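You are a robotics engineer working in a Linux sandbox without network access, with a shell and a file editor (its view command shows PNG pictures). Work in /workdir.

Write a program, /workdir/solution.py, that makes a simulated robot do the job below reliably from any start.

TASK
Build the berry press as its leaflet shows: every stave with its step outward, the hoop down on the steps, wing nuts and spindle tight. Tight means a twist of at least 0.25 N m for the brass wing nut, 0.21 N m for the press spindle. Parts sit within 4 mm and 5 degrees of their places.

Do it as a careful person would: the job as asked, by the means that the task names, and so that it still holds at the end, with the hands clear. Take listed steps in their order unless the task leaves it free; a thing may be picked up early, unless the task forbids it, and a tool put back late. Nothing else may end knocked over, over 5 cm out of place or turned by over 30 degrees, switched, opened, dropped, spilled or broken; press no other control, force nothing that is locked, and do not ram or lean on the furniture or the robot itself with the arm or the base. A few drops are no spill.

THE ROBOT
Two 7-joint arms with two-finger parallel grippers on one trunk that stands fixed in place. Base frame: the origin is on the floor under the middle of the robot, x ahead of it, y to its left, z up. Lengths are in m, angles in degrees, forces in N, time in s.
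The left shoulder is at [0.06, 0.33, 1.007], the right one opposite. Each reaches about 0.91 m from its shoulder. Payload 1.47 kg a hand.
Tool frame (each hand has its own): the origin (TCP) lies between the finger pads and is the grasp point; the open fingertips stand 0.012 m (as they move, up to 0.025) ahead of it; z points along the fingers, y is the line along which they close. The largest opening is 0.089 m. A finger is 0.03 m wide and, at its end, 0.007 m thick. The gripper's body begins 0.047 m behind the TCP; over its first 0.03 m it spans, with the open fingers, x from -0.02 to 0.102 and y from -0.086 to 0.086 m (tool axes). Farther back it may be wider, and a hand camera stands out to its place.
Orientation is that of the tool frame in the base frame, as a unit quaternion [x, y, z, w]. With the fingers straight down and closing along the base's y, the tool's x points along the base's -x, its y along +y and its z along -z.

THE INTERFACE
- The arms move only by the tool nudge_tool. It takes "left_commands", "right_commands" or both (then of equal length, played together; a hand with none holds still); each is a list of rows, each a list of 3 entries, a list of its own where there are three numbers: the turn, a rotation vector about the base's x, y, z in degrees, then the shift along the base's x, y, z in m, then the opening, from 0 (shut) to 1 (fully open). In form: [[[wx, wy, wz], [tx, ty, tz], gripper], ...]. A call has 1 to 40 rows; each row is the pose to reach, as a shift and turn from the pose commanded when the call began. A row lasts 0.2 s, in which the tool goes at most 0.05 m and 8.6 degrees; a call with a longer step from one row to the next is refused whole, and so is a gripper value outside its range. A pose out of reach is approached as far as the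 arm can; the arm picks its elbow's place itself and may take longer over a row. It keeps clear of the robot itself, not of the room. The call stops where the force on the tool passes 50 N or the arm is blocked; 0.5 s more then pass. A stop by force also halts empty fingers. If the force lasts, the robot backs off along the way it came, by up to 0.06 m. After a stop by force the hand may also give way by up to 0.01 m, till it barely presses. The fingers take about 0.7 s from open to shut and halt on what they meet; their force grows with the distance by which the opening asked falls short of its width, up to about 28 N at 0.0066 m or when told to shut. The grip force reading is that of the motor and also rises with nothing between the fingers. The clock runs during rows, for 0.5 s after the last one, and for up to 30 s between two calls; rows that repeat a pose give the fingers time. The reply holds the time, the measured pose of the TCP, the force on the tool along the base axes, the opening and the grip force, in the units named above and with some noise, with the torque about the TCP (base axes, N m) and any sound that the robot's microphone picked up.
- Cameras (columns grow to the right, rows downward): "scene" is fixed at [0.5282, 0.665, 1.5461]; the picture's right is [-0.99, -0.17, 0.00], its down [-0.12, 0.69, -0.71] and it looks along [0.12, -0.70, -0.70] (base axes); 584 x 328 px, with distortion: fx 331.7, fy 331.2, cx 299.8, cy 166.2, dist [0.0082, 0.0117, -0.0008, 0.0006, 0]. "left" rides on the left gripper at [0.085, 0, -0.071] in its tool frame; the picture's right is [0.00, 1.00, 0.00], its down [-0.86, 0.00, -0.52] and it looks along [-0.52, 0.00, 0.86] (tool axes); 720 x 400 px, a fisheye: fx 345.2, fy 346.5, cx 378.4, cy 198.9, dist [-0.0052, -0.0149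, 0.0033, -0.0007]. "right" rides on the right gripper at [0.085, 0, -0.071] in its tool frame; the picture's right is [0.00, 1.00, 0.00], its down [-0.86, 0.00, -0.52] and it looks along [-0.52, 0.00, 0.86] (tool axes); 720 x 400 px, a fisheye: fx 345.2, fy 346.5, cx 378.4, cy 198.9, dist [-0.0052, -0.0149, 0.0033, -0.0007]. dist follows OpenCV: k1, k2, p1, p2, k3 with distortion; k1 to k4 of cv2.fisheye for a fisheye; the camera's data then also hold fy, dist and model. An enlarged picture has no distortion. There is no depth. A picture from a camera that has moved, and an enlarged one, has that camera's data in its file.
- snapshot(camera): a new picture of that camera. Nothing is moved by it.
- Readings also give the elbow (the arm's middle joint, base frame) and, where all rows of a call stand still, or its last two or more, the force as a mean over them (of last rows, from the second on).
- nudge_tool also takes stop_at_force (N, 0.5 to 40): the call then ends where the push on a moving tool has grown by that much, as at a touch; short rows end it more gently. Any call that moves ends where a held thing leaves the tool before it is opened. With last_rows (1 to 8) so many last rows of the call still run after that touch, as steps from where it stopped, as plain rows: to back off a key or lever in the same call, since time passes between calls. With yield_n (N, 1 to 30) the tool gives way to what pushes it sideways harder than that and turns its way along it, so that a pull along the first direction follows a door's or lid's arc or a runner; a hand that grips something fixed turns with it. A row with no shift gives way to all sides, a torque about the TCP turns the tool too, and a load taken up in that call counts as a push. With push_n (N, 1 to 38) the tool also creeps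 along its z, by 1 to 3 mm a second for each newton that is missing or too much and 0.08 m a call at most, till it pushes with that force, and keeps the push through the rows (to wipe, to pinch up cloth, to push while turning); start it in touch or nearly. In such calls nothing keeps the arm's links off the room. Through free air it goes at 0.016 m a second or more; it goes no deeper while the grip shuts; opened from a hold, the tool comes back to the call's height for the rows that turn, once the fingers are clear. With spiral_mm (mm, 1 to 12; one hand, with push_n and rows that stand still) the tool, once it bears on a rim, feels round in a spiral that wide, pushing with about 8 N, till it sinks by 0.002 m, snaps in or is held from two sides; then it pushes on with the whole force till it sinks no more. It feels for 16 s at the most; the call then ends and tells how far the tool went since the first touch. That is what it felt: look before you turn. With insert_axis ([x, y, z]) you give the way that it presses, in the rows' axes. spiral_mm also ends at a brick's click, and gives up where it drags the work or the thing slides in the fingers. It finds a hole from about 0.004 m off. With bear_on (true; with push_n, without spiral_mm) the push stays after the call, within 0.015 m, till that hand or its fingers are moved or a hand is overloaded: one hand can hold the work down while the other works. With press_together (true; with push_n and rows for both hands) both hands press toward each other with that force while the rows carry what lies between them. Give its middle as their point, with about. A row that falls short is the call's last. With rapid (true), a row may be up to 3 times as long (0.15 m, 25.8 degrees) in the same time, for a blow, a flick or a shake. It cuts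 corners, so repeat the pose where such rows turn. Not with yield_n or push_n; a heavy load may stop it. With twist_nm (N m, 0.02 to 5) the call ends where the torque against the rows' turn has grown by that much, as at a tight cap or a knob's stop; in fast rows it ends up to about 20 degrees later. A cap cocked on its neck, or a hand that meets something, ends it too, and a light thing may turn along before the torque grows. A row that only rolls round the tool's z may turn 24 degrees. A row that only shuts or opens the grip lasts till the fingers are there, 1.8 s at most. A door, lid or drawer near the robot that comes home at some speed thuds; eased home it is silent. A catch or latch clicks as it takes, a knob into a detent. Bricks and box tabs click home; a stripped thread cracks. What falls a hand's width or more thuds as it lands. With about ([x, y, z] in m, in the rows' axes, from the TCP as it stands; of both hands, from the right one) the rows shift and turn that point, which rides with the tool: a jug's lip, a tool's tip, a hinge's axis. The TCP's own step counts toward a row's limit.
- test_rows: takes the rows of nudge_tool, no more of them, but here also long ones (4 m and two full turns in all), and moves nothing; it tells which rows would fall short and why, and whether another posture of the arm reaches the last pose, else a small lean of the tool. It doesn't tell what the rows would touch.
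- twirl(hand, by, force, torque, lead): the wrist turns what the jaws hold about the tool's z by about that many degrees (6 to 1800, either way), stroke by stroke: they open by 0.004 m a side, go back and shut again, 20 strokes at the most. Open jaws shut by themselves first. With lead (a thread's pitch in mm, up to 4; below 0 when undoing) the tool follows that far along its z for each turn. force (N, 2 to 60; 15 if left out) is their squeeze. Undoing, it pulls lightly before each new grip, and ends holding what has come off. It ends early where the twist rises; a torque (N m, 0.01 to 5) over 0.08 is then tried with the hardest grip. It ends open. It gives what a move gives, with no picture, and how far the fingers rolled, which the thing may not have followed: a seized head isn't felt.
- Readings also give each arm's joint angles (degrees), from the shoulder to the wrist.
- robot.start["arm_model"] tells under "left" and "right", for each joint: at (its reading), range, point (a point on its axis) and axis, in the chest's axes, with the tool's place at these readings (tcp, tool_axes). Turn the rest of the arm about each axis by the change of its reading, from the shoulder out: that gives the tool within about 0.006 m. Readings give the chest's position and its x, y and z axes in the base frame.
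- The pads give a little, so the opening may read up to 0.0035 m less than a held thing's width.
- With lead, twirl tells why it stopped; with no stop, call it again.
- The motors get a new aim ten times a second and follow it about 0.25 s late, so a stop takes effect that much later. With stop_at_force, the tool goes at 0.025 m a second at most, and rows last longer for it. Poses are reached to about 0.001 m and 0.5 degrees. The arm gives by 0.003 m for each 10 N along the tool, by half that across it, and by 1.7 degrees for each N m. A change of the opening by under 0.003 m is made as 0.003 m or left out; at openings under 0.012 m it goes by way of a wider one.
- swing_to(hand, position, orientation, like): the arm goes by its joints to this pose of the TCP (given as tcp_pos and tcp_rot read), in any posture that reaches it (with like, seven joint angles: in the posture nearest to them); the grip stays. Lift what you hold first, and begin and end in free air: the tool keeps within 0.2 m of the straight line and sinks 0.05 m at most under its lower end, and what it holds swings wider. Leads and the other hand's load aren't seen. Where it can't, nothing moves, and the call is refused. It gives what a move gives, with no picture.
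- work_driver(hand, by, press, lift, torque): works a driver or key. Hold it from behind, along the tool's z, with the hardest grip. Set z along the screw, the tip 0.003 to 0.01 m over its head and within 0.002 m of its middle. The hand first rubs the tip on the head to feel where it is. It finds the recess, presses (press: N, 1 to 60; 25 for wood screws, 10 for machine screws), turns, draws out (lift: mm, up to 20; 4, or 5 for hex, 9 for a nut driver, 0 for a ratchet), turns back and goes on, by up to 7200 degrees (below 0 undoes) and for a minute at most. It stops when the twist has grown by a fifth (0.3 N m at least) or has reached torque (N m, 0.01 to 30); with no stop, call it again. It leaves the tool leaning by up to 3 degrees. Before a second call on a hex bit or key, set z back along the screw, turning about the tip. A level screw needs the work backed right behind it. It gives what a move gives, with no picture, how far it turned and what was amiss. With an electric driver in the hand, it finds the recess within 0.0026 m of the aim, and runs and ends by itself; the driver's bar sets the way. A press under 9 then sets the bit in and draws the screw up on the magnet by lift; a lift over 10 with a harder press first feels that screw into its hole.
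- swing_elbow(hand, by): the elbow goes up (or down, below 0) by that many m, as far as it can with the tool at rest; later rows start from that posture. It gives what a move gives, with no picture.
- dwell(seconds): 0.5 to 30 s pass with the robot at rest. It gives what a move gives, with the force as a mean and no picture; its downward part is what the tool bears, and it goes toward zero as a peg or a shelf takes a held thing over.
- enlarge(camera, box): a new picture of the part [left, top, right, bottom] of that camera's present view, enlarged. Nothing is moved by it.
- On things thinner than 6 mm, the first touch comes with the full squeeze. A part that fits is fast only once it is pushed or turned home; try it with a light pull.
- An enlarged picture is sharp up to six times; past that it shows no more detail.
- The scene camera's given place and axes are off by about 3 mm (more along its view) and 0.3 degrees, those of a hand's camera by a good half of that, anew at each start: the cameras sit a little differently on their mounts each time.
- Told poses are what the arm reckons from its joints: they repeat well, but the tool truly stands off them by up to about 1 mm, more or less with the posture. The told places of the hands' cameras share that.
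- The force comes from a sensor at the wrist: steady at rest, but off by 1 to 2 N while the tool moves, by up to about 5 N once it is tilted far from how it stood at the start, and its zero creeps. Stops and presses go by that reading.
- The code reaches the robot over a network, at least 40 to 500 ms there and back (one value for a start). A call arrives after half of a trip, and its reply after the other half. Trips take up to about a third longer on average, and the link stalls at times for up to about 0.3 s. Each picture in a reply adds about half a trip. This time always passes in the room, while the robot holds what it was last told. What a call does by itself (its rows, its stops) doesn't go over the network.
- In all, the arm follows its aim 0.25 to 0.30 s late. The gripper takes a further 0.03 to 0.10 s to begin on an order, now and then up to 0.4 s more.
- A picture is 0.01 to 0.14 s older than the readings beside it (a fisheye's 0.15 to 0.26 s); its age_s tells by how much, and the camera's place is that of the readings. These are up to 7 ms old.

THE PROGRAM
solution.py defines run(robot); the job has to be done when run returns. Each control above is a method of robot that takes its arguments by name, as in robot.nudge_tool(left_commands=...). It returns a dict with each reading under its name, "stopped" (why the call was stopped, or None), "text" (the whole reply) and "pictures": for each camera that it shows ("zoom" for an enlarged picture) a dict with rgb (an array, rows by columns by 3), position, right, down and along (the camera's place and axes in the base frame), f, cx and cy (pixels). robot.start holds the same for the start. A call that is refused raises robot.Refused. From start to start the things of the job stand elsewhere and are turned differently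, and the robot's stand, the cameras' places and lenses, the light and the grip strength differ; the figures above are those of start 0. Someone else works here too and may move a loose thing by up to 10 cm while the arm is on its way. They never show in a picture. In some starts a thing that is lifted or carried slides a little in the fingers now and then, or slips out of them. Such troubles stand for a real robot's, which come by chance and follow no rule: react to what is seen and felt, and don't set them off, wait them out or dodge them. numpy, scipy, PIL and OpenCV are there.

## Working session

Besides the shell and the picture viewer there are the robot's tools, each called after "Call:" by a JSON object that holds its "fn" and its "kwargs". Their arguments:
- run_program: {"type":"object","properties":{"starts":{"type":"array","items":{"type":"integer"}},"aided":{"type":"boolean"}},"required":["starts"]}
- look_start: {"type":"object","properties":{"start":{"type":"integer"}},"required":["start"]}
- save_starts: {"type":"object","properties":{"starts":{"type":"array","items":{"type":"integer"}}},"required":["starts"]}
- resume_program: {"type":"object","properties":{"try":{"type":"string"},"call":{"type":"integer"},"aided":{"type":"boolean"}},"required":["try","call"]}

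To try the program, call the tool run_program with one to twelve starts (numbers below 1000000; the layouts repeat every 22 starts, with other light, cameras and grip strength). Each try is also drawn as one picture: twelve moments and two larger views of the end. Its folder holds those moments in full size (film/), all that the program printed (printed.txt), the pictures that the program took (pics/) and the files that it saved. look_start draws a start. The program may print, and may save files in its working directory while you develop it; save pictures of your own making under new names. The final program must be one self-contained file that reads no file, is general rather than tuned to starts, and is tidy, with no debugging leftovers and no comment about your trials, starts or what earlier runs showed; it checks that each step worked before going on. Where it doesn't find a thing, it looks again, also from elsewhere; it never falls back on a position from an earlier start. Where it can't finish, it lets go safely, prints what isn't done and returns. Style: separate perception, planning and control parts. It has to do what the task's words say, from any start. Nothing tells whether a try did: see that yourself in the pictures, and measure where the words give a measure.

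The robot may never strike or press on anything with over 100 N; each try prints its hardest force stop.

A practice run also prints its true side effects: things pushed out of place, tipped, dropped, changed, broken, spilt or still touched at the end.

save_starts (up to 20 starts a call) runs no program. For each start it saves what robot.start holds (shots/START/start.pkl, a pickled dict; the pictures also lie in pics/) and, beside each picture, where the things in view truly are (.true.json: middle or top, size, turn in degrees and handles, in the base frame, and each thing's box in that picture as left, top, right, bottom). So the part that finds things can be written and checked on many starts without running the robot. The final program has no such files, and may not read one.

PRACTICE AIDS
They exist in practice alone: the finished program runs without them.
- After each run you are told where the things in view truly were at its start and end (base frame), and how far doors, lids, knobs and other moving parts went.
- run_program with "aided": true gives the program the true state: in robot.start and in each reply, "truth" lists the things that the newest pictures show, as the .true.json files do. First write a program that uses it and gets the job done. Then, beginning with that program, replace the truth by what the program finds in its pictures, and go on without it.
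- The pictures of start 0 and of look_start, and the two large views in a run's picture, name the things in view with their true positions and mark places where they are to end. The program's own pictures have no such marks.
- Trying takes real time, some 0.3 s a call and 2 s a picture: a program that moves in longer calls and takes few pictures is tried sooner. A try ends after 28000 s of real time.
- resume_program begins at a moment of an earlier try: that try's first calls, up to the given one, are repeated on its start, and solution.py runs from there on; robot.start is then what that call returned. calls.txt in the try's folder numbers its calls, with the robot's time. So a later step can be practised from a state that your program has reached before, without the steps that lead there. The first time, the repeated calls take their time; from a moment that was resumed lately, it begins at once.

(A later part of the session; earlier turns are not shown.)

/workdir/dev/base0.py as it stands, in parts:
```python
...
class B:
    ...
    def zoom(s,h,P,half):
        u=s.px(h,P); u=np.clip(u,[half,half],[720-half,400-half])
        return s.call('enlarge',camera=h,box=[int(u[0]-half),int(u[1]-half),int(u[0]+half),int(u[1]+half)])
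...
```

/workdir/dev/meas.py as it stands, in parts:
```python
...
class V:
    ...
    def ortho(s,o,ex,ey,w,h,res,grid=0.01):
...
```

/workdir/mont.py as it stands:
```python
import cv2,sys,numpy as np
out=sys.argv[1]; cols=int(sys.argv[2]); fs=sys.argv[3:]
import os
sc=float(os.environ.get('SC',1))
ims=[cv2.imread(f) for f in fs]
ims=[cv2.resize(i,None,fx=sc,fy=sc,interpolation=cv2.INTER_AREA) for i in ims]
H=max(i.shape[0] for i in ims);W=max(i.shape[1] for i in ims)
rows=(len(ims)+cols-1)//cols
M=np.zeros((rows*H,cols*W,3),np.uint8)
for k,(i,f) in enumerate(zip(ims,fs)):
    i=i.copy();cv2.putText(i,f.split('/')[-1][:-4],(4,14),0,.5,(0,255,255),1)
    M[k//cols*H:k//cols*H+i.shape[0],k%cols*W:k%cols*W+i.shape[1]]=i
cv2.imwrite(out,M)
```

Call:
{"fn": "run_program", "kwargs": {"starts": [22,23,24,25,26,27,28,29,30,31,32], "aided": true}}

```text
start 22: the program ran to its end; ended at 12 s after 11 calls; force stops 0; side effects: none; picture: runs/009_start22/film.png
truly, at the start (base frame, m): berry press pan middle [0.757, -0.015, 0.825], turned -93.0 degrees; oak stave middle [0.563, 0.325, 0.8], turned 1.0 degrees; oak stave middle [0.563, 0.277, 0.8], turned 1.0 degrees; oak stave middle [0.564, 0.229, 0.8], turned 1.0 degrees; oak stave middle [0.619, 0.326, 0.8], turned 1.0 degrees; oak stave middle [0.619, 0.278, 0.8], turned 1.0 degrees; oak stave middle [0.62, 0.23, 0.8], turned 1.0 degrees; oak stave middle [0.536, -0.177, 0.8], turned -180.0 degrees; oak stave middle [0.536, -0.225, 0.8], turned -180.0 degrees; oak stave middle [0.536, -0.273, 0.8], turned -180.0 degrees; oak stave middle [0.592, -0.177, 0.8], turned -180.0 degrees; oak stave middle [0.592, -0.225, 0.8], turned -180.0 degrees; oak stave middle [0.592, -0.273, 0.8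], turned -180.0 degrees; steel hoop middle [0.772, 0.246, 0.748], turned -24.0 degrees; round pressing plate middle [0.739, -0.238, 0.766], turned -9.0 degrees; oak cross beam middle [0.566, 0.034, 0.754], turned -73.0 degrees
truly, at the end (base frame, m): berry press pan middle [0.757, -0.015, 0.825], turned -93.0 degrees; oak stave middle [0.563, 0.325, 0.8], turned 1.0 degrees; oak stave middle [0.563, 0.277, 0.8], turned 1.0 degrees; oak stave middle [0.564, 0.229, 0.8], turned 1.0 degrees; oak stave middle [0.619, 0.326, 0.8], turned 1.0 degrees; oak stave middle [0.619, 0.278, 0.8], turned 1.0 degrees; oak stave middle [0.62, 0.23, 0.8], turned 1.0 degrees; oak stave middle [0.536, -0.177, 0.8], turned -180.0 degrees; oak stave middle [0.536, -0.225, 0.8], turned -180.0 degrees; oak stave middle [0.536, -0.273, 0.8], turned -180.0 degrees; oak stave middle [0.592, -0.177, 0.8], turned -180.0 degrees; oak stave middle [0.592, -0.225, 0.8], turned -180.0 degrees; oak stave middle [0.592, -0.273, 0.8], turned -180.0 degrees; steel hoop middle [0.772, 0.246, 0.748], turned -24.0 degrees; round pressing plate middle [0.739, -0.238, 0.766], turned -9.0 degrees; oak cross beam middle [0.566, 0.034, 0.754], turned -73.0 degrees

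start 23: the program ran to its end; ended at 15 s after 11 calls; force stops 0; side effects: none; picture: runs/009_start23/film.png
truly, at the start (base frame, m): berry press pan middle [0.768, -0.016, 0.825], turned -91.0 degrees; oak stave middle [0.575, 0.337, 0.8], turned 0.0 degrees; oak stave middle [0.575, 0.289, 0.8], turned 0.0 degrees; oak stave middle [0.575, 0.241, 0.8], turned 0.0 degrees; oak stave middle [0.631, 0.337, 0.8], turned 0.0 degrees; oak stave middle [0.631, 0.289, 0.8], turned 0.0 degrees; oak stave middle [0.631, 0.241, 0.8], turned 0.0 degrees; oak stave middle [0.543, -0.179, 0.8], turned -179.0 degrees; oak stave middle [0.544, -0.227, 0.8], turned -179.0 degrees; oak stave middle [0.544, -0.275, 0.8], turned -179.0 degrees; oak stave middle [0.599, -0.178, 0.8], turned -179.0 degrees; oak stave middle [0.6, -0.226, 0.8], turned -179.0 degrees; oak stave middle [0.6, -0.274, 0.8], turned -179.0 degrees; steel hoop middle [0.777, 0.239, 0.748], turned -109.0 degrees; round pressing plate middle [0.725, -0.229, 0.766], turned 177.0 degrees; oak cross beam middle [0.591, 0.036, 0.754], turned -81.0 degrees
truly, at the end (base frame, m): berry press pan middle [0.768, -0.016, 0.825], turned -91.0 degrees; oak stave middle [0.575, 0.337, 0.8], turned 0.0 degrees; oak stave middle [0.575, 0.289, 0.8], turned 0.0 degrees; oak stave middle [0.575, 0.241, 0.8], turned 0.0 degrees; oak stave middle [0.631, 0.337, 0.8], turned 0.0 degrees; oak stave middle [0.631, 0.289, 0.8], turned 0.0 degrees; oak stave middle [0.631, 0.241, 0.8], turned 0.0 degrees; oak stave middle [0.543, -0.179, 0.8], turned -179.0 degrees; oak stave middle [0.544, -0.227, 0.8], turned -179.0 degrees; oak stave middle [0.544, -0.275, 0.8], turned -179.0 degrees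; oak stave middle [0.599, -0.178, 0.8], turned -179.0 degrees; oak stave middle [0.6, -0.226, 0.8], turned -179.0 degrees; oak stave middle [0.6, -0.274, 0.8], turned -179.0 degrees; steel hoop middle [0.777, 0.239, 0.748], turned -109.0 degrees; round pressing plate middle [0.725, -0.229, 0.766], turned 177.0 degrees; oak cross beam middle [0.591, 0.036, 0.754], turned -81.0 degrees

start 24: the program ran to its end; ended at 11 s after 11 calls; force stops 0; side effects: none; picture: runs/009_start24/film.png
truly, at the start (base frame, m): berry press pan middle [0.736, 0.065, 0.825], turned -89.0 degrees; oak stave middle [0.591, 0.374, 0.8], turned -11.0 degrees; oak stave middle [0.581, 0.327, 0.8], turned -11.0 degrees; oak stave middle [0.572, 0.28, 0.8], turned -11.0 degrees; oak stave middle [0.646, 0.363, 0.8], turned -11.0 degrees; oak stave middle [0.636, 0.316, 0.8], turned -11.0 degrees; oak stave middle [0.627, 0.269, 0.8], turned -11.0 degrees; oak stave middle [0.562, -0.137, 0.8], turned -180.0 degrees; oak stave middle [0.562, -0.185, 0.8], turned -180.0 degrees; oak stave middle [0.562, -0.233, 0.8], turned -180.0 degrees; oak stave middle [0.618, -0.137, 0.8], turned -180.0 degrees; oak stave middle [0.618, -0.185, 0.8], turned -180.0 degrees; oak stave middle [0.618, -0.233, 0.8], turned -180.0 degrees; steel hoop middle [0.784, 0.323, 0.748], turned 77.0 degrees; round pressing plate middle [0.768, -0.144, 0.766], turned -93.0 degrees; oak cross beam middle [0.557, 0.086, 0.754], turned -76.0 degrees
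truly, at the end (base frame, m): berry press pan middle [0.736, 0.065, 0.825], turned -89.0 degrees; oak stave middle [0.591, 0.374, 0.8], turned -11.0 degrees; oak stave middle [0.581, 0.327, 0.8], turned -11.0 degrees; oak stave middle [0.572, 0.28, 0.8], turned -11.0 degrees; oak stave middle [0.646, 0.363, 0.8], turned -11.0 degrees; oak stave middle [0.636, 0.316, 0.8], turned -11.0 degrees; oak stave middle [0.627, 0.269, 0.8], turned -11.0 degrees; oak stave middle [0.562, -0.137, 0.8], turned -180.0 degrees; oak stave middle [0.562, -0.185, 0.8], turned -180.0 degrees; oak stave middle [0.562, -0.233, 0.8], turned -180.0 degrees; oak stave middle [0.618, -0.137, 0.8], turned -180.0 degrees; oak stave middle [0.618, -0.185, 0.8], turned -180.0 degrees; oak stave middle [0.618, -0.233, 0.8], turned -180.0 degrees; steel hoop middle [0.784, 0.323, 0.748], turned 77.0 degrees; round pressing plate middle [0.768, -0.144, 0.766], turned -93.0 degrees; oak cross beam middle [0.557, 0.086, 0.754], turned -76.0 degrees

start 25: the program ran to its end; ended at 10 s after 11 calls; force stops 0; side effects: none; picture: runs/009_start25/film.png
truly, at the start (base frame, m): berry press pan middle [0.765, 0.054, 0.825], turned -94.0 degrees; oak stave middle [0.58, 0.371, 0.8], turned 11.0 degrees; oak stave middle [0.589, 0.324, 0.8], turned 11.0 degrees; oak stave middle [0.598, 0.277, 0.8], turned 11.0 degrees; oak stave middle [0.636, 0.381, 0.8], turned 11.0 degrees; oak stave middle [0.644, 0.334, 0.8], turned 11.0 degrees; oak stave middle [0.653, 0.287, 0.8], turned 11.0 degrees; oak stave middle [0.564, -0.124, 0.8], turned -176.0 degrees; oak stave middle [0.567, -0.172, 0.8], turned -176.0 degrees; oak stave middle [0.571, -0.219, 0.8], turned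 -176.0 degrees; oak stave middle [0.62, -0.12, 0.8], turned -176.0 degrees; oak stave middle [0.623, -0.168, 0.8], turned -176.0 degrees; oak stave middle [0.626, -0.216, 0.8], turned -176.0 degrees; steel hoop middle [0.784, 0.314, 0.748], turned -87.0 degrees; round pressing plate middle [0.833, -0.173, 0.766], turned 88.0 degrees; oak cross beam middle [0.547, 0.092, 0.754], turned -81.0 degrees
truly, at the end (base frame, m): berry press pan middle [0.765, 0.054, 0.825], turned -94.0 degrees; oak stave middle [0.58, 0.371, 0.8], turned 11.0 degrees; oak stave middle [0.589, 0.324, 0.8], turned 11.0 degrees; oak stave middle [0.598, 0.277, 0.8], turned 11.0 degrees; oak stave middle [0.636, 0.381, 0.8], turned 11.0 degrees; oak stave middle [0.644, 0.334, 0.8], turned 11.0 degrees; oak stave middle [0.653, 0.287, 0.8], turned 11.0 degrees; oak stave middle [0.564, -0.124, 0.8], turned -176.0 degrees; oak stave middle [0.567, -0.172, 0.8], turned -176.0 degrees; oak stave middle [0.571, -0.219, 0.8], turned -176.0 degrees; oak stave middle [0.62, -0.12, 0.8], turned -176.0 degrees; oak stave middle [0.623, -0.168, 0.8], turned -176.0 degrees; oak stave middle [0.626, -0.216, 0.8], turned -176.0 degrees; steel hoop middle [0.784, 0.314, 0.748], turned -87.0 degrees; round pressing plate middle [0.833, -0.173, 0.766], turned 88.0 degrees; oak cross beam middle [0.547, 0.092, 0.754], turned -81.0 degrees

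start 26: the program ran to its end; ended at 10 s after 11 calls; force stops 0; side effects: none; picture: runs/009_start26/film.png
truly, at the start (base frame, m): berry press pan middle [0.709, 0.093, 0.825], turned -90.0 degrees; oak stave middle [0.588, 0.417, 0.8], turned -11.0 degrees; oak stave middle [0.579, 0.369, 0.8], turned -11.0 degrees; oak stave middle [0.57, 0.322, 0.8], turned -11.0 degrees; oak stave middle [0.643, 0.406, 0.8], turned -11.0 degrees; oak stave middle [0.634, 0.359, 0.8], turned -11.0 degrees; oak stave middle [0.625, 0.312, 0.8], turned -11.0 degrees; oak stave middle [0.586, -0.082, 0.8], turned 178.0 degrees; oak stave middle [0.585, -0.13, 0.8], turned 178.0 degrees; oak stave middle [0.583, -0.178, 0.8], turned 178.0 degrees; oak stave middle [0.642, -0.084, 0.8], turned 178.0 degrees; oak stave middle [0.641, -0.132, 0.8], turned 178.0 degrees; oak stave middle [0.639, -0.18, 0.8], turned 178.0 degrees; steel hoop middle [0.781, 0.331, 0.748], turned -105.0 degrees; round pressing plate middle [0.788, -0.137, 0.766], turned 91.0 degrees; oak cross beam middle [0.545, 0.117, 0.754], turned -95.0 degrees
truly, at the end (base frame, m): berry press pan middle [0.709, 0.093, 0.825], turned -90.0 degrees; oak stave middle [0.588, 0.417, 0.8], turned -11.0 degrees; oak stave middle [0.579, 0.369, 0.8], turned -11.0 degrees; oak stave middle [0.57, 0.322, 0.8], turned -11.0 degrees; oak stave middle [0.643, 0.406, 0.8], turned -11.0 degrees; oak stave middle [0.634, 0.359, 0.8], turned -11.0 degrees; oak stave middle [0.625, 0.312, 0.8], turned -11.0 degrees; oak stave middle [0.586, -0.082, 0.8], turned 178.0 degrees; oak stave middle [0.585, -0.13, 0.8], turned 178.0 degrees; oak stave middle [0.583, -0.178, 0.8], turned 178.0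 degrees; oak stave middle [0.642, -0.084, 0.8], turned 178.0 degrees; oak stave middle [0.641, -0.132, 0.8], turned 178.0 degrees; oak stave middle [0.639, -0.18, 0.8], turned 178.0 degrees; steel hoop middle [0.781, 0.331, 0.748], turned -105.0 degrees; round pressing plate middle [0.788, -0.137, 0.766], turned 91.0 degrees; oak cross beam middle [0.545, 0.117, 0.754], turned -95.0 degrees

start 27: the program ran to its end; ended at 12 s after 11 calls; force stops 0; side effects: none; picture: runs/009_start27/film.png
truly, at the start (base frame, m): berry press pan middle [0.709, 0.095, 0.825], turned -94.0 degrees; oak stave middle [0.54, 0.413, 0.8], turned 9.0 degrees; oak stave middle [0.547, 0.366, 0.8], turned 9.0 degrees; oak stave middle [0.555, 0.318, 0.8], turned 9.0 degrees; oak stave middle [0.595, 0.422, 0.8], turned 9.0 degrees; oak stave middle [0.603, 0.375, 0.8], turned 9.0 degrees; oak stave middle [0.61, 0.327, 0.8], turned 9.0 degrees; oak stave middle [0.56, -0.081, 0.8], turned -180.0 degrees; oak stave middle [0.56, -0.129, 0.8], turned -180.0 degrees; oak stave middle [0.56, -0.177, 0.8], turned -180.0 degrees; oak stave middle [0.616, -0.081, 0.8], turned -180.0 degrees; oak stave middle [0.616, -0.129, 0.8], turned -180.0 degrees; oak stave middle [0.616, -0.177, 0.8], turned -180.0 degrees; steel hoop middle [0.808, 0.369, 0.748], turned 34.0 degrees; round pressing plate middle [0.775, -0.135, 0.766], turned -123.0 degrees; oak cross beam middle [0.529, 0.115, 0.754], turned -89.0 degrees
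truly, at the end (base frame, m): berry press pan middle [0.709, 0.095, 0.825], turned -94.0 degrees; oak stave middle [0.54, 0.413, 0.8], turned 9.0 degrees; oak stave middle [0.547, 0.366, 0.8], turned 9.0 degrees; oak stave middle [0.555, 0.318, 0.8], turned 9.0 degrees; oak stave middle [0.595, 0.422, 0.8], turned 9.0 degrees; oak stave middle [0.603, 0.375, 0.8], turned 9.0 degrees; oak stave middle [0.61, 0.327, 0.8], turned 9.0 degrees; oak stave middle [0.56, -0.081, 0.8], turned -180.0 degrees; oak stave middle [0.56, -0.129, 0.8], turned -180.0 degrees; oak stave middle [0.56, -0.177, 0.8], turned -180.0 degrees; oak stave middle [0.616, -0.081, 0.8], turned -180.0 degrees; oak stave middle [0.616, -0.129, 0.8], turned -180.0 degrees; oak stave middle [0.616, -0.177, 0.8], turned -180.0 degrees; steel hoop middle [0.808, 0.369, 0.748], turned 34.0 degrees; round pressing plate middle [0.775, -0.135, 0.766], turned -123.0 degrees; oak cross beam middle [0.529, 0.115, 0.754], turned -89.0 degrees

start 28: the program ran to its end; ended at 15 s after 11 calls; force stops 0; side effects: none; picture: runs/009_start28/film.png
truly, at the start (base frame, m): berry press pan middle [0.73, 0.1, 0.825], turned -90.0 degrees; oak stave middle [0.572, 0.427, 0.8], turned -3.0 degrees; oak stave middle [0.569, 0.379, 0.8], turned -3.0 degrees; oak stave middle [0.567, 0.331, 0.8], turned -3.0 degrees; oak stave middle [0.628, 0.424, 0.8], turned -3.0 degrees; oak stave middle [0.625, 0.376, 0.8], turned -3.0 degrees; oak stave middle [0.623, 0.328, 0.8], turned -3.0 degrees; oak stave middle [0.56, -0.079, 0.8], turned 178.0 degrees; oak stave middle [0.559, -0.127, 0.8], turned 178.0 degrees; oak stave middle [0.557, -0.175, 0.8], turned 178.0 degrees; oak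 stave middle [0.616, -0.081, 0.8], turned 178.0 degrees; oak stave middle [0.615, -0.129, 0.8], turned 178.0 degrees; oak stave middle [0.613, -0.177, 0.8], turned 178.0 degrees; steel hoop middle [0.808, 0.349, 0.748], turned 115.0 degrees; round pressing plate middle [0.761, -0.131, 0.766], turned -129.0 degrees; oak cross beam middle [0.572, 0.089, 0.754], turned -94.0 degrees
truly, at the end (base frame, m): berry press pan middle [0.73, 0.1, 0.825], turned -90.0 degrees; oak stave middle [0.572, 0.427, 0.8], turned -3.0 degrees; oak stave middle [0.569, 0.379, 0.8], turned -3.0 degrees; oak stave middle [0.567, 0.331, 0.8], turned -3.0 degrees; oak stave middle [0.628, 0.424, 0.8], turned -3.0 degrees; oak stave middle [0.625, 0.376, 0.8], turned -3.0 degrees; oak stave middle [0.623, 0.328, 0.8], turned -3.0 degrees; oak stave middle [0.56, -0.079, 0.8], turned 178.0 degrees; oak stave middle [0.559, -0.127, 0.8], turned 178.0 degrees; oak stave middle [0.557, -0.175, 0.8], turned 178.0 degrees; oak stave middle [0.616, -0.081, 0.8], turned 178.0 degrees; oak stave middle [0.615, -0.129, 0.8], turned 178.0 degrees; oak stave middle [0.613, -0.177, 0.8], turned 178.0 degrees; steel hoop middle [0.808, 0.349, 0.748], turned 115.0 degrees; round pressing plate middle [0.761, -0.131, 0.766], turned -129.0 degrees; oak cross beam middle [0.572, 0.089, 0.754], turned -94.0 degrees

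start 29: the program crashed; ended at 4 s after 2 calls; force stops 0; side effects: none; picture: runs/009_start29/film.png
truly, at the start (base frame, m): berry press pan middle [0.739, 0.107, 0.825], turned -81.0 degrees; oak stave middle [0.551, 0.404, 0.8], turned 8.0 degrees; oak stave middle [0.558, 0.356, 0.8], turned 8.0 degrees; oak stave middle [0.565, 0.309, 0.8], turned 8.0 degrees; oak stave middle [0.607, 0.412, 0.8], turned 8.0 degrees; oak stave middle [0.614, 0.364, 0.8], turned 8.0 degrees; oak stave middle [0.62, 0.317, 0.8], turned 8.0 degrees; oak stave middle [0.55, -0.08, 0.8], turned -174.0 degrees; oak stave middle [0.554, -0.128, 0.8], turned -174.0 degrees; oak stave middle [0.559, -0.176, 0.8], turned -174.0 degrees; oak stave middle [0.605, -0.075, 0.8], turned -174.0 degrees; oak stave middle [0.61, -0.122, 0.8], turned -174.0 degrees; oak stave middle [0.615, -0.17, 0.8], turned -174.0 degrees; steel hoop middle [0.777, 0.365, 0.748], turned 15.0 degrees; round pressing plate middle [0.829, -0.125, 0.766], turned 157.0 degrees; oak cross beam middle [0.566, 0.119, 0.754], turned -93.0 degrees
truly, at the end (base frame, m): berry press pan middle [0.739, 0.107, 0.825], turned -81.0 degrees; oak stave middle [0.551, 0.404, 0.8], turned 8.0 degrees; oak stave middle [0.558, 0.356, 0.8], turned 8.0 degrees; oak stave middle [0.565, 0.309, 0.8], turned 8.0 degrees; oak stave middle [0.607, 0.412, 0.8], turned 8.0 degrees; oak stave middle [0.614, 0.364, 0.8], turned 8.0 degrees; oak stave middle [0.62, 0.317, 0.8], turned 8.0 degrees; oak stave middle [0.55, -0.08, 0.8], turned -174.0 degrees; oak stave middle [0.554, -0.128, 0.8], turned -174.0 degrees; oak stave middle [0.559, -0.176, 0.8], turned -174.0 degrees; oak stave middle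 [0.605, -0.075, 0.8], turned -174.0 degrees; oak stave middle [0.61, -0.122, 0.8], turned -174.0 degrees; oak stave middle [0.615, -0.17, 0.8], turned -174.0 degrees; steel hoop middle [0.777, 0.365, 0.748], turned 15.0 degrees; round pressing plate middle [0.829, -0.125, 0.766], turned 157.0 degrees; oak cross beam middle [0.566, 0.119, 0.754], turned -93.0 degrees
None [41.0, -16.1, -27.8, 113.0, -7.4, 81.3, -89.6] [-151.8, -97.9, 25.5, 103.9, 79.1, 154.2, 175.3] [0.048, 0.3729, 1.3009] [0.332, -0.2099, 1.014] 2.3319218158721924
Traceback (most recent call last):
  File "solution.py", line 47, in run
    both(b,cam([0.69,0.33,1.16],180,-25),cam([0.69,-0.13,1.16],-180,-25),12)
    ~~~~^^^^^^^^^^^^^^^^^^^^^^^^^^^^^^^^^^^^^^^^^^^^^^^^^^^^^^^^^^^^^^^^^^^^
  File "solution.py", line 41, in both
    r=b.call('nudge_tool',**cmds); print(r['stopped'],r['left_joint angles'],r['right_joint angles'],r['left_elbow'],r['right_elbow'],b.dt)
  File "solution.py", line 12, in call
    t=time.time(); r=getattr(s.r,name)(**k); s.last.update(r); s.dt=time.time()-t; return r
                     ~~~~~~~~~~~~~~~~~^^^^^
Refused: row 1 steps farther than a row can; nothing moved

start 30: the program ran to its end; ended at 13 s after 11 calls; force stops 0; side effects: none; picture: runs/009_start30/film.png
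truly, at the start (base frame, m): berry press pan middle [0.737, 0.1, 0.825], turned -97.0 degrees; oak stave middle [0.55, 0.377, 0.8], turned 5.0 degrees; oak stave middle [0.554, 0.329, 0.8], turned 5.0 degrees; oak stave middle [0.558, 0.281, 0.8], turned 5.0 degrees; oak stave middle [0.606, 0.382, 0.8], turned 5.0 degrees; oak stave middle [0.61, 0.334, 0.8], turned 5.0 degrees; oak stave middle [0.614, 0.286, 0.8], turned 5.0 degrees; oak stave middle [0.545, -0.077, 0.8], turned 178.0 degrees; oak stave middle [0.543, -0.125, 0.8], turned 178.0 degrees; oak stave middle [0.541, -0.173, 0.8], turned 178.0 degrees; oak stave middle [0.6, -0.079, 0.8], turned 178.0 degrees; oak stave middle [0.599, -0.127, 0.8], turned 178.0 degrees; oak stave middle [0.597, -0.175, 0.8], turned 178.0 degrees; steel hoop middle [0.754, 0.349, 0.748], turned 166.0 degrees; round pressing plate middle [0.721, -0.141, 0.766], turned 20.0 degrees; oak cross beam middle [0.557, 0.091, 0.754], turned -79.0 degrees
truly, at the end (base frame, m): berry press pan middle [0.737, 0.1, 0.825], turned -97.0 degrees; oak stave middle [0.55, 0.377, 0.8], turned 5.0 degrees; oak stave middle [0.554, 0.329, 0.8], turned 5.0 degrees; oak stave middle [0.558, 0.281, 0.8], turned 5.0 degrees; oak stave middle [0.606, 0.382, 0.8], turned 5.0 degrees; oak stave middle [0.61, 0.334, 0.8], turned 5.0 degrees; oak stave middle [0.614, 0.286, 0.8], turned 5.0 degrees; oak stave middle [0.545, -0.077, 0.8], turned 178.0 degrees; oak stave middle [0.543, -0.125, 0.8], turned 178.0 degrees; oak stave middle [0.541, -0.173, 0.8], turned 178.0 degrees; oak stave middle [0.6, -0.079, 0.8], turned 178.0 degrees; oak stave middle [0.599, -0.127, 0.8], turned 178.0 degrees; oak stave middle [0.597, -0.175, 0.8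], turned 178.0 degrees; steel hoop middle [0.754, 0.349, 0.748], turned 166.0 degrees; round pressing plate middle [0.721, -0.141, 0.766], turned 20.0 degrees; oak cross beam middle [0.557, 0.091, 0.754], turned -79.0 degrees

start 31: the program crashed; ended at 3 s after 2 calls; force stops 0; side effects: none; picture: runs/009_start31/film.png
truly, at the start (base frame, m): berry press pan middle [0.705, 0.022, 0.825], turned -89.0 degrees; oak stave middle [0.548, 0.296, 0.8], turned -2.0 degrees; oak stave middle [0.546, 0.248, 0.8], turned -2.0 degrees; oak stave middle [0.545, 0.2, 0.8], turned -2.0 degrees; oak stave middle [0.604, 0.294, 0.8], turned -2.0 degrees; oak stave middle [0.602, 0.246, 0.8], turned -2.0 degrees; oak stave middle [0.601, 0.198, 0.8], turned -2.0 degrees; oak stave middle [0.565, -0.188, 0.8], turned -172.0 degrees; oak stave middle [0.572, -0.236, 0.8], turned -172.0 degrees; oak stave middle [0.578, -0.283, 0.8], turned -172.0 degrees; oak stave middle [0.621, -0.18, 0.8], turned -172.0 degrees; oak stave middle [0.627, -0.228, 0.8], turned -172.0 degrees; oak stave middle [0.634, -0.275, 0.8], turned -172.0 degrees; steel hoop middle [0.727, 0.28, 0.748], turned 2.0 degrees; round pressing plate middle [0.772, -0.196, 0.766], turned -92.0 degrees; oak cross beam middle [0.542, 0.018, 0.754], turned -89.0 degrees
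truly, at the end (base frame, m): berry press pan middle [0.705, 0.022, 0.825], turned -89.0 degrees; oak stave middle [0.548, 0.296, 0.8], turned -2.0 degrees; oak stave middle [0.546, 0.248, 0.8], turned -2.0 degrees; oak stave middle [0.545, 0.2, 0.8], turned -2.0 degrees; oak stave middle [0.604, 0.294, 0.8], turned -2.0 degrees; oak stave middle [0.602, 0.246, 0.8], turned -2.0 degrees; oak stave middle [0.601, 0.198, 0.8], turned -2.0 degrees; oak stave middle [0.565, -0.188, 0.8], turned -172.0 degrees; oak stave middle [0.572, -0.236, 0.8], turned -172.0 degrees; oak stave middle [0.578, -0.283, 0.8], turned -172.0 degrees; oak stave middle [0.621, -0.18, 0.8], turned -172.0 degrees; oak stave middle [0.627, -0.228, 0.8], turned -172.0 degrees; oak stave middle [0.634, -0.275, 0.8], turned -172.0 degrees; steel hoop middle [0.727, 0.28, 0.748], turned 2.0 degrees; round pressing plate middle [0.772, -0.196, 0.766], turned -92.0 degrees; oak cross beam middle [0.542, 0.018, 0.754], turned -89.0 degrees
None [15.3, -11.3, -3.8, 111.5, -1.0, 79.8, -100.5] [-143.7, -101.3, 25.5, 105.9, 82.3, 154.7, 175.3] [0.0549, 0.3351, 1.3051] [0.3121, -0.173, 0.996] 1.8549480438232422
Traceback (most recent call last):
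  File "solution.py", line 47, in run
    both(b,cam([0.69,0.33,1.16],180,-25),cam([0.69,-0.13,1.16],-180,-25),12)
    ~~~~^^^^^^^^^^^^^^^^^^^^^^^^^^^^^^^^^^^^^^^^^^^^^^^^^^^^^^^^^^^^^^^^^^^^
  File "solution.py", line 41, in both
    r=b.call('nudge_tool',**cmds); print(r['stopped'],r['left_joint angles'],r['right_joint angles'],r['left_elbow'],r['right_elbow'],b.dt)
  File "solution.py", line 12, in call
    t=time.time(); r=getattr(s.r,name)(**k); s.last.update(r); s.dt=time.time()-t; return r
                     ~~~~~~~~~~~~~~~~~^^^^^
Refused: row 1 steps farther than a row can; nothing moved

start 32: the program ran to its end; ended at 11 s after 11 calls; force stops 0; side effects: none; picture: runs/009_start32/film.png
truly, at the start (base frame, m): berry press pan middle [0.691, -0.005, 0.825], turned -86.0 degrees; oak stave middle [0.533, 0.277, 0.8], turned 0.0 degrees; oak stave middle [0.533, 0.229, 0.8], turned 0.0 degrees; oak stave middle [0.533, 0.181, 0.8], turned 0.0 degrees; oak stave middle [0.589, 0.276, 0.8], turned 0.0 degrees; oak stave middle [0.589, 0.228, 0.8], turned 0.0 degrees; oak stave middle [0.589, 0.18, 0.8], turned 0.0 degrees; oak stave middle [0.54, -0.197, 0.8], turned 178.0 degrees; oak stave middle [0.539, -0.245, 0.8], turned 178.0 degrees; oak stave middle [0.537, -0.292, 0.8], turned 178.0 degrees; oak stave middle [0.596, -0.198, 0.8], turned 178.0 degrees; oak stave middle [0.595, -0.246, 0.8], turned 178.0 degrees; oak stave middle [0.593, -0.294, 0.8], turned 178.0 degrees; steel hoop middle [0.776, 0.261, 0.748], turned -1.0 degrees; round pressing plate middle [0.73, -0.223, 0.766], turned 175.0 degrees; oak cross beam middle [0.515, 0.001, 0.754], turned -89.0 degrees
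truly, at the end (base frame, m): berry press pan middle [0.691, -0.005, 0.825], turned -86.0 degrees; oak stave middle [0.533, 0.277, 0.8], turned 0.0 degrees; oak stave middle [0.533, 0.229, 0.8], turned 0.0 degrees; oak stave middle [0.533, 0.181, 0.8], turned 0.0 degrees; oak stave middle [0.589, 0.276, 0.8], turned 0.0 degrees; oak stave middle [0.589, 0.228, 0.8], turned 0.0 degrees; oak stave middle [0.589, 0.18, 0.8], turned 0.0 degrees; oak stave middle [0.54, -0.197, 0.8], turned 178.0 degrees; oak stave middle [0.539, -0.245, 0.8], turned 178.0 degrees; oak stave middle [0.537, -0.292, 0.8], turned 178.0 degrees; oak stave middle [0.596, -0.198, 0.8], turned 178.0 degrees; oak stave middle [0.595, -0.246, 0.8], turned 178.0 degrees; oak stave middle [0.593, -0.294, 0.8], turned 178.0 degrees; steel hoop middle [0.776, 0.261, 0.748], turned -1.0 degrees; round pressing plate middle [0.73, -0.223, 0.766], turned 175.0 degrees; oak cross beam middle [0.515, 0.001, 0.754], turned -89.0 degrees
```

```bash
cd /workdir; for d in runs/*_start{22,23,24,25,26,27,28,29,30,31,32}; do tail -1 $d/printed.txt | cut -c1-12; done | tr '\n' ' '; cut -c1-250 runs/*_start22/printed.txt
```

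```text
1798956184.8 1798956208.3 1798956150.2 1798956183.5 1798956155.8 1798956201.8 1798956155.9 Refused: row 1798956181.7 Refused: row 1798956154.0 None [15.5, -11.3, -10.2, 110.3, -1.9, 80.9, -84.4] [56.3, -18.9, -49.6, 109.9, -14.6, 82.9, -79.9] [0.056, 0.341, 1.3042] [0.0591, -0.4039, 1.2949] 2.1210122108459473
None [9.6, 1.8, -9.8, 108.6, 0.7, 44.6, -0.1] [60.6, 12.1, -42.9, 99.1, -0.5, 48.2, 20.2] [0.122, 0.3291, 1.2979] [0.1399, -0.2609, 1.2853] 2.3972620964050293
None [25.2, 13.6, 1.4, 92.8, -14.3, 52.0, 33.2] [40.8, 4.3, -50.1, 107.3, 9.8, 45.4, -13.9] [0.1681, 0.2779, 1.279] [0.128, -0.3239, 1.2969] 1.7570946216583252
1798956184.825938                                                                                                                                                                                                                                         
```

```bash
cd /workdir
python3 - <<'E'
import pickle,glob
for s in list(range(22))+[23,45,67,38,60,82]:
    p=pickle.load(open(f'shots/{s}/start.pkl','rb'))
    f=lambda q:[int(round(x)) for x in q]
    l,r=f(p['left_joint angles']),f(p['right_joint angles'])
    if abs(l[0])>90 or abs(r[0])>110 or abs(l[4])>50 or abs(r[4])>50 or l[6]>-100 or r[6]>-100 or abs(p['left_tcp_rot'][1])<.99 or abs(p['right_tcp_rot'][1])<.99: print(s,l,r,p['left_tcp_rot'],p['right_tcp_rot'],p['right_elbow'])
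E
python3 - <<'E'
import sys; sys.path.insert(0,'/workdir/dev')
from meas import *
import glob
ims=[]
for d in sorted(glob.glob('/workdir/runs/009_*')):
    f=sorted(glob.glob(d+'/pics/*zoom.png'))
    if not f: continue
    v=V(f[3][:-4]); im=v.ortho([.7,-.37,.745],[0,-1,0],[-1,0,0],.48,.48,.0008,0)[:600,:600]; cv2.putText(im,d[-2:],(5,25),0,1,(0,255,255),2); ims.append(im)
cv2.imwrite('/workdir/tmp/m.png',np.vstack([np.hstack(ims[i:i+3]) for i in (0,3,6)]))
E
```

```text
8 [58, -10, -28, 113, -5, 76, -148] [-56, -15, 7, 114, 2, 81, 131] [0.0, 1.0, 0.0, -0.001] [0.0, 1.0, 0.0, 0.0] [0.0499, -0.3041, 1.3031]
16 [33, -8, 8, 110, 1, 78, -140] [-49, -15, -9, 127, -2, 68, 123] [0.0, 1.0, 0.0, 0.0] [0.0, 1.0, 0.0, 0.0] [0.0381, -0.3181, 1.304]
19 [-29, -15, -1, 116, 0, 79, 150] [74, -44, -40, 120, -26, 95, -139] [0.0, 1.0, 0.0, 0.0] [0.001, 1.0, 0.0, 0.002] [0.046, -0.505, 1.2472]
20 [27, -6, 2, 110, 0, 76, -150] [-44, -15, -2, 113, -1, 82, 134] [0.0, 1.0, 0.0, 0.0] [0.0, 1.0, 0.0, 0.0] [0.0399, -0.3141, 1.3039]
45 [27, -5, 2, 114, 0, 71, -150] [-60, -26, 45, 119, 18, 81, 159] [0.0, 1.0, 0.0, 0.0] [0.001, 1.0, 0.001, -0.001] [0.0439, -0.229, 1.2869]
38 [37, -11, 2, 107, 0, 84, -141] [-56, -15, -3, 117, -1, 78, 122] [0.0, 1.0, -0.001, 0.001] [0.0, 1.0, 0.0, 0.0] [0.043, -0.3099, 1.303]
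60 [26, 5, 12, 93, -1, 82, -142] [-62, -25, 45, 123, 18, 76, 156] [0.0, 1.0, 0.0, 0.001] [0.001, 1.0, -0.001, 0.0] [0.0499, -0.232, 1.2878]
```

View /workdir/tmp/m.png

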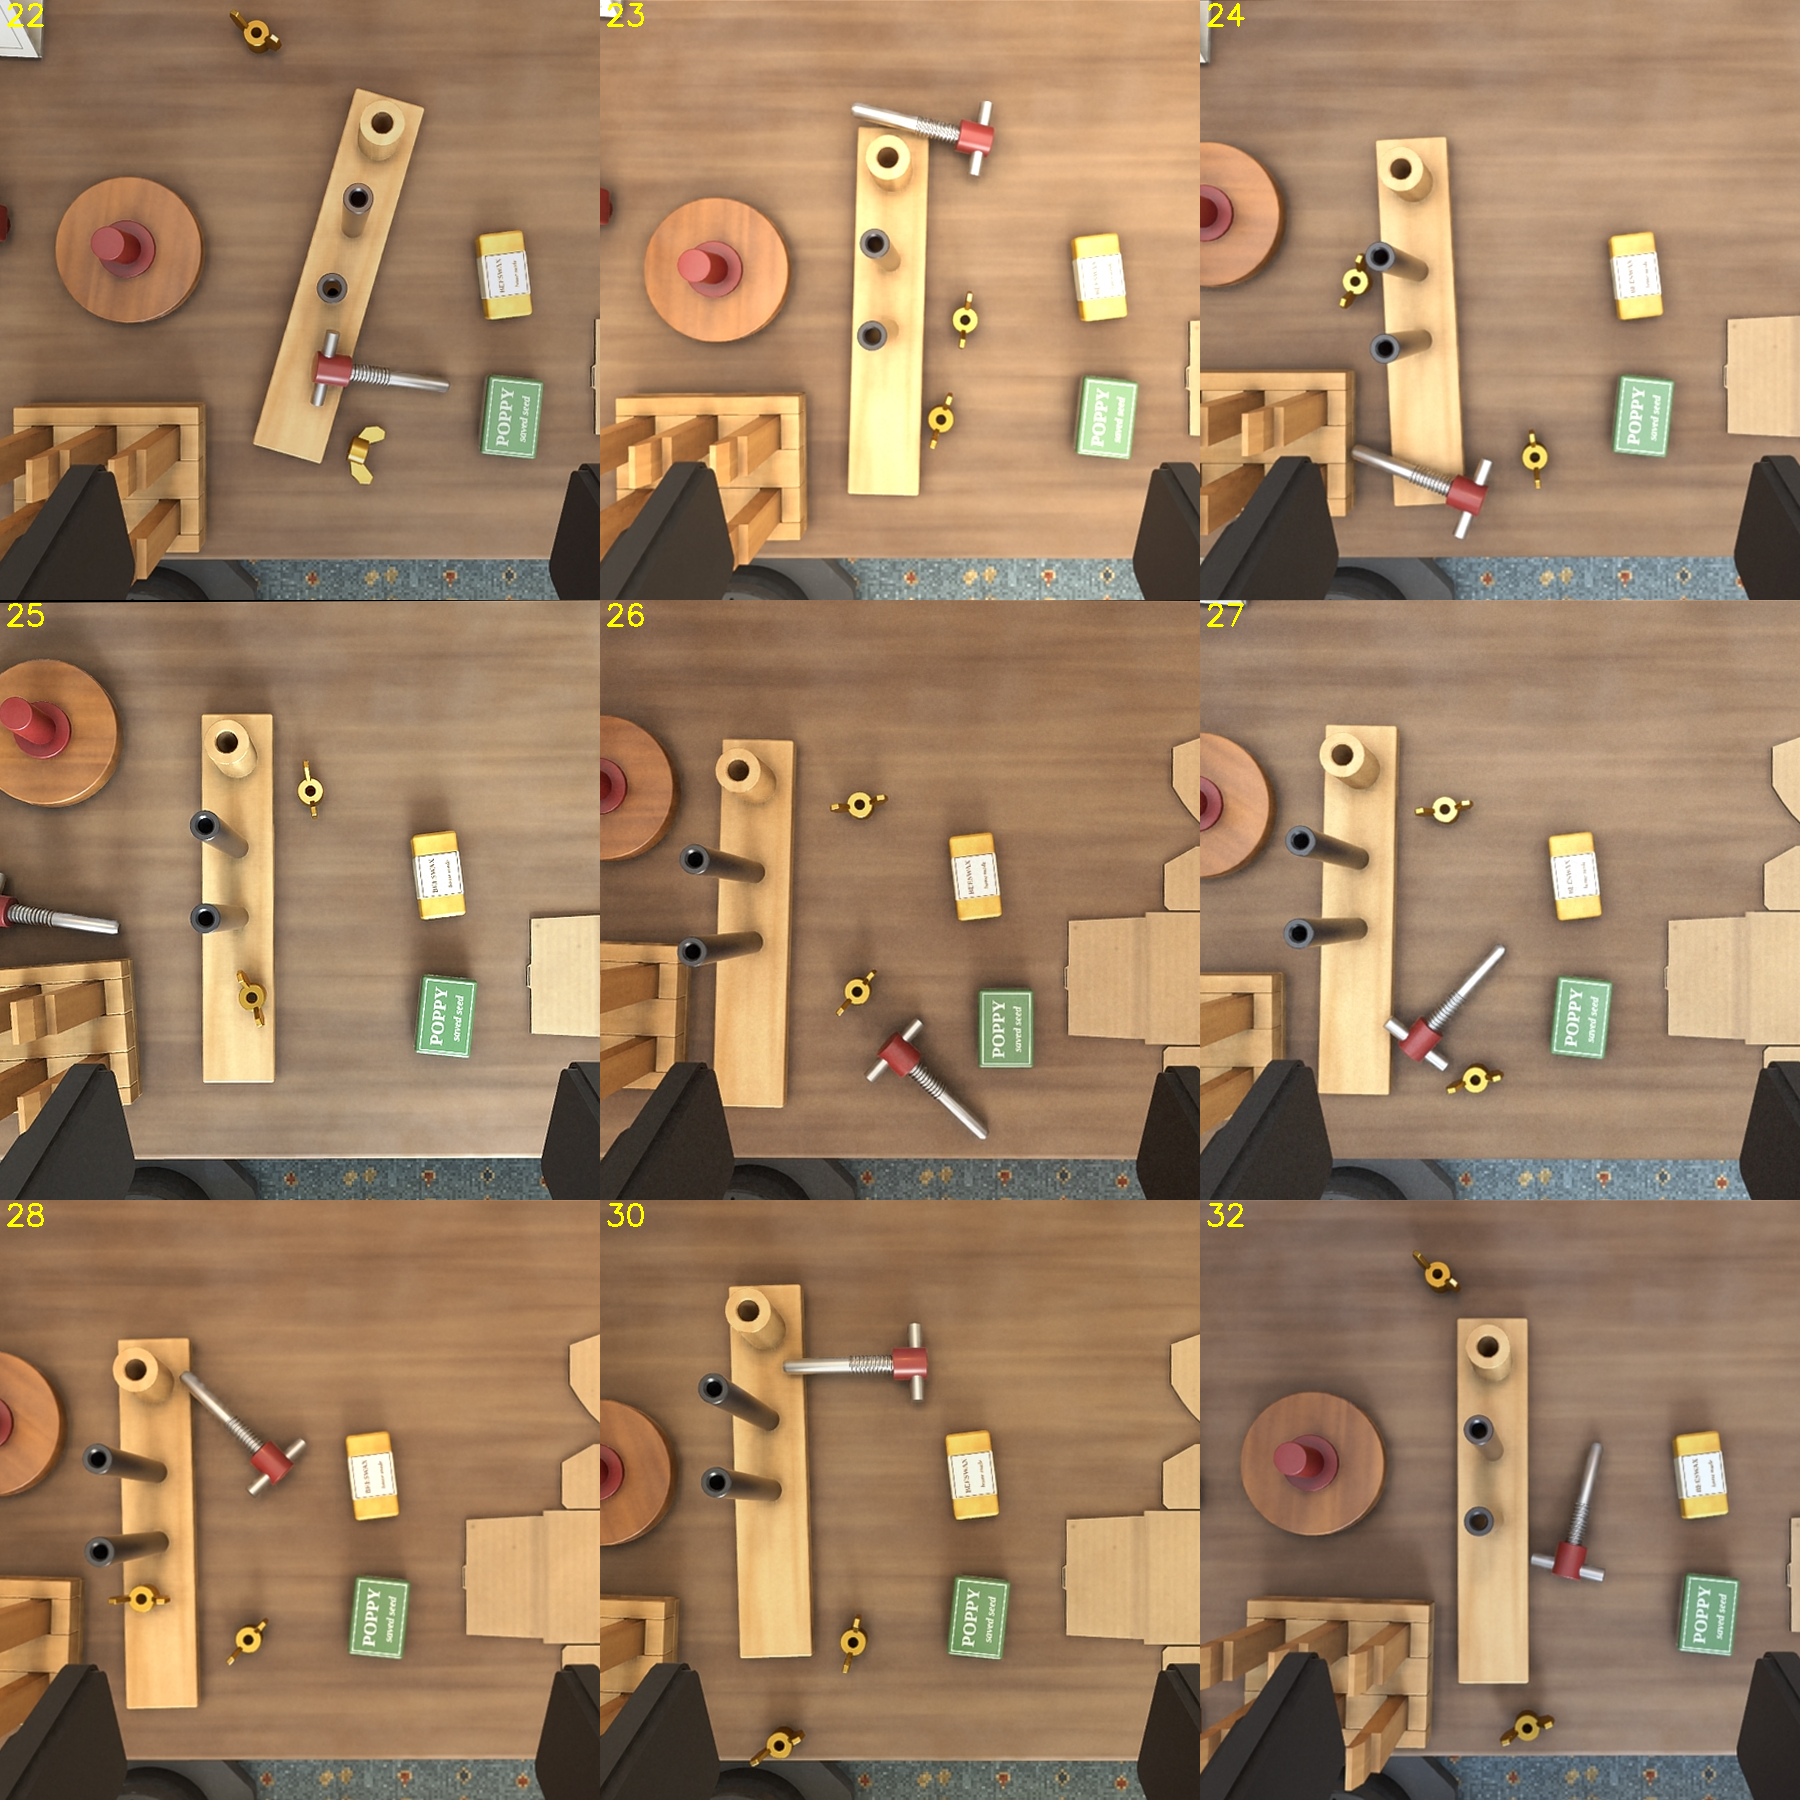

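```bash
cd /workdir && cat > /tmp/a.py <<'E'
import sys; sys.path.insert(0,'dev')
from meas import *
C=np.array([-0.00056, -0.00245, -0.00044, 0.00011, 0.00402, -0.00393])
D='runs/006_start15/pics/'
v={i:V(D+'%03d_zoom'%i) for i in [63,65,67,70,74,78]}
for k in v.values(): k.im=(255*(k.im/255.)**.55).astype(np.uint8)
o=[.45,-.15,1.10]
a=np.hstack([v[i].ortho(o,[-1,0,0],[0,0,1],.21,.18,.00035)[:514,:600] for i in (67,70,74)])
w={i:V(D+'%03d_zoom'%i,C) for i in [14,32,35,36,40,43]}
b=[w[35].ortho([.5495,-.21,.83],[0,-1,0],[0,0,-1],.09,.09,.00015,.005),w[14].ortho([.7405,0.08,.82],[0,-1,0],[0,0,-1],.21,.21,.00035)]
x=V('runs/004_start0/pics/008_zoom')
import glob
x=V(sorted(glob.glob('runs/009_start22/pics/*zoom.png'))[3][:-4])
t=np.radians(-14);b.append(x.ortho([.578,-.421,.7495],[np.cos(t),np.sin(t),0],[-np.sin(t),np.cos(t),0],.06,.06,.0001,.005))
cv2.imwrite('tmp/m.png',np.vstack([a,np.hstack([i[:600,:600] for i in b])]))
E
python3 /tmp/a.py
```

```text
(no output)
```

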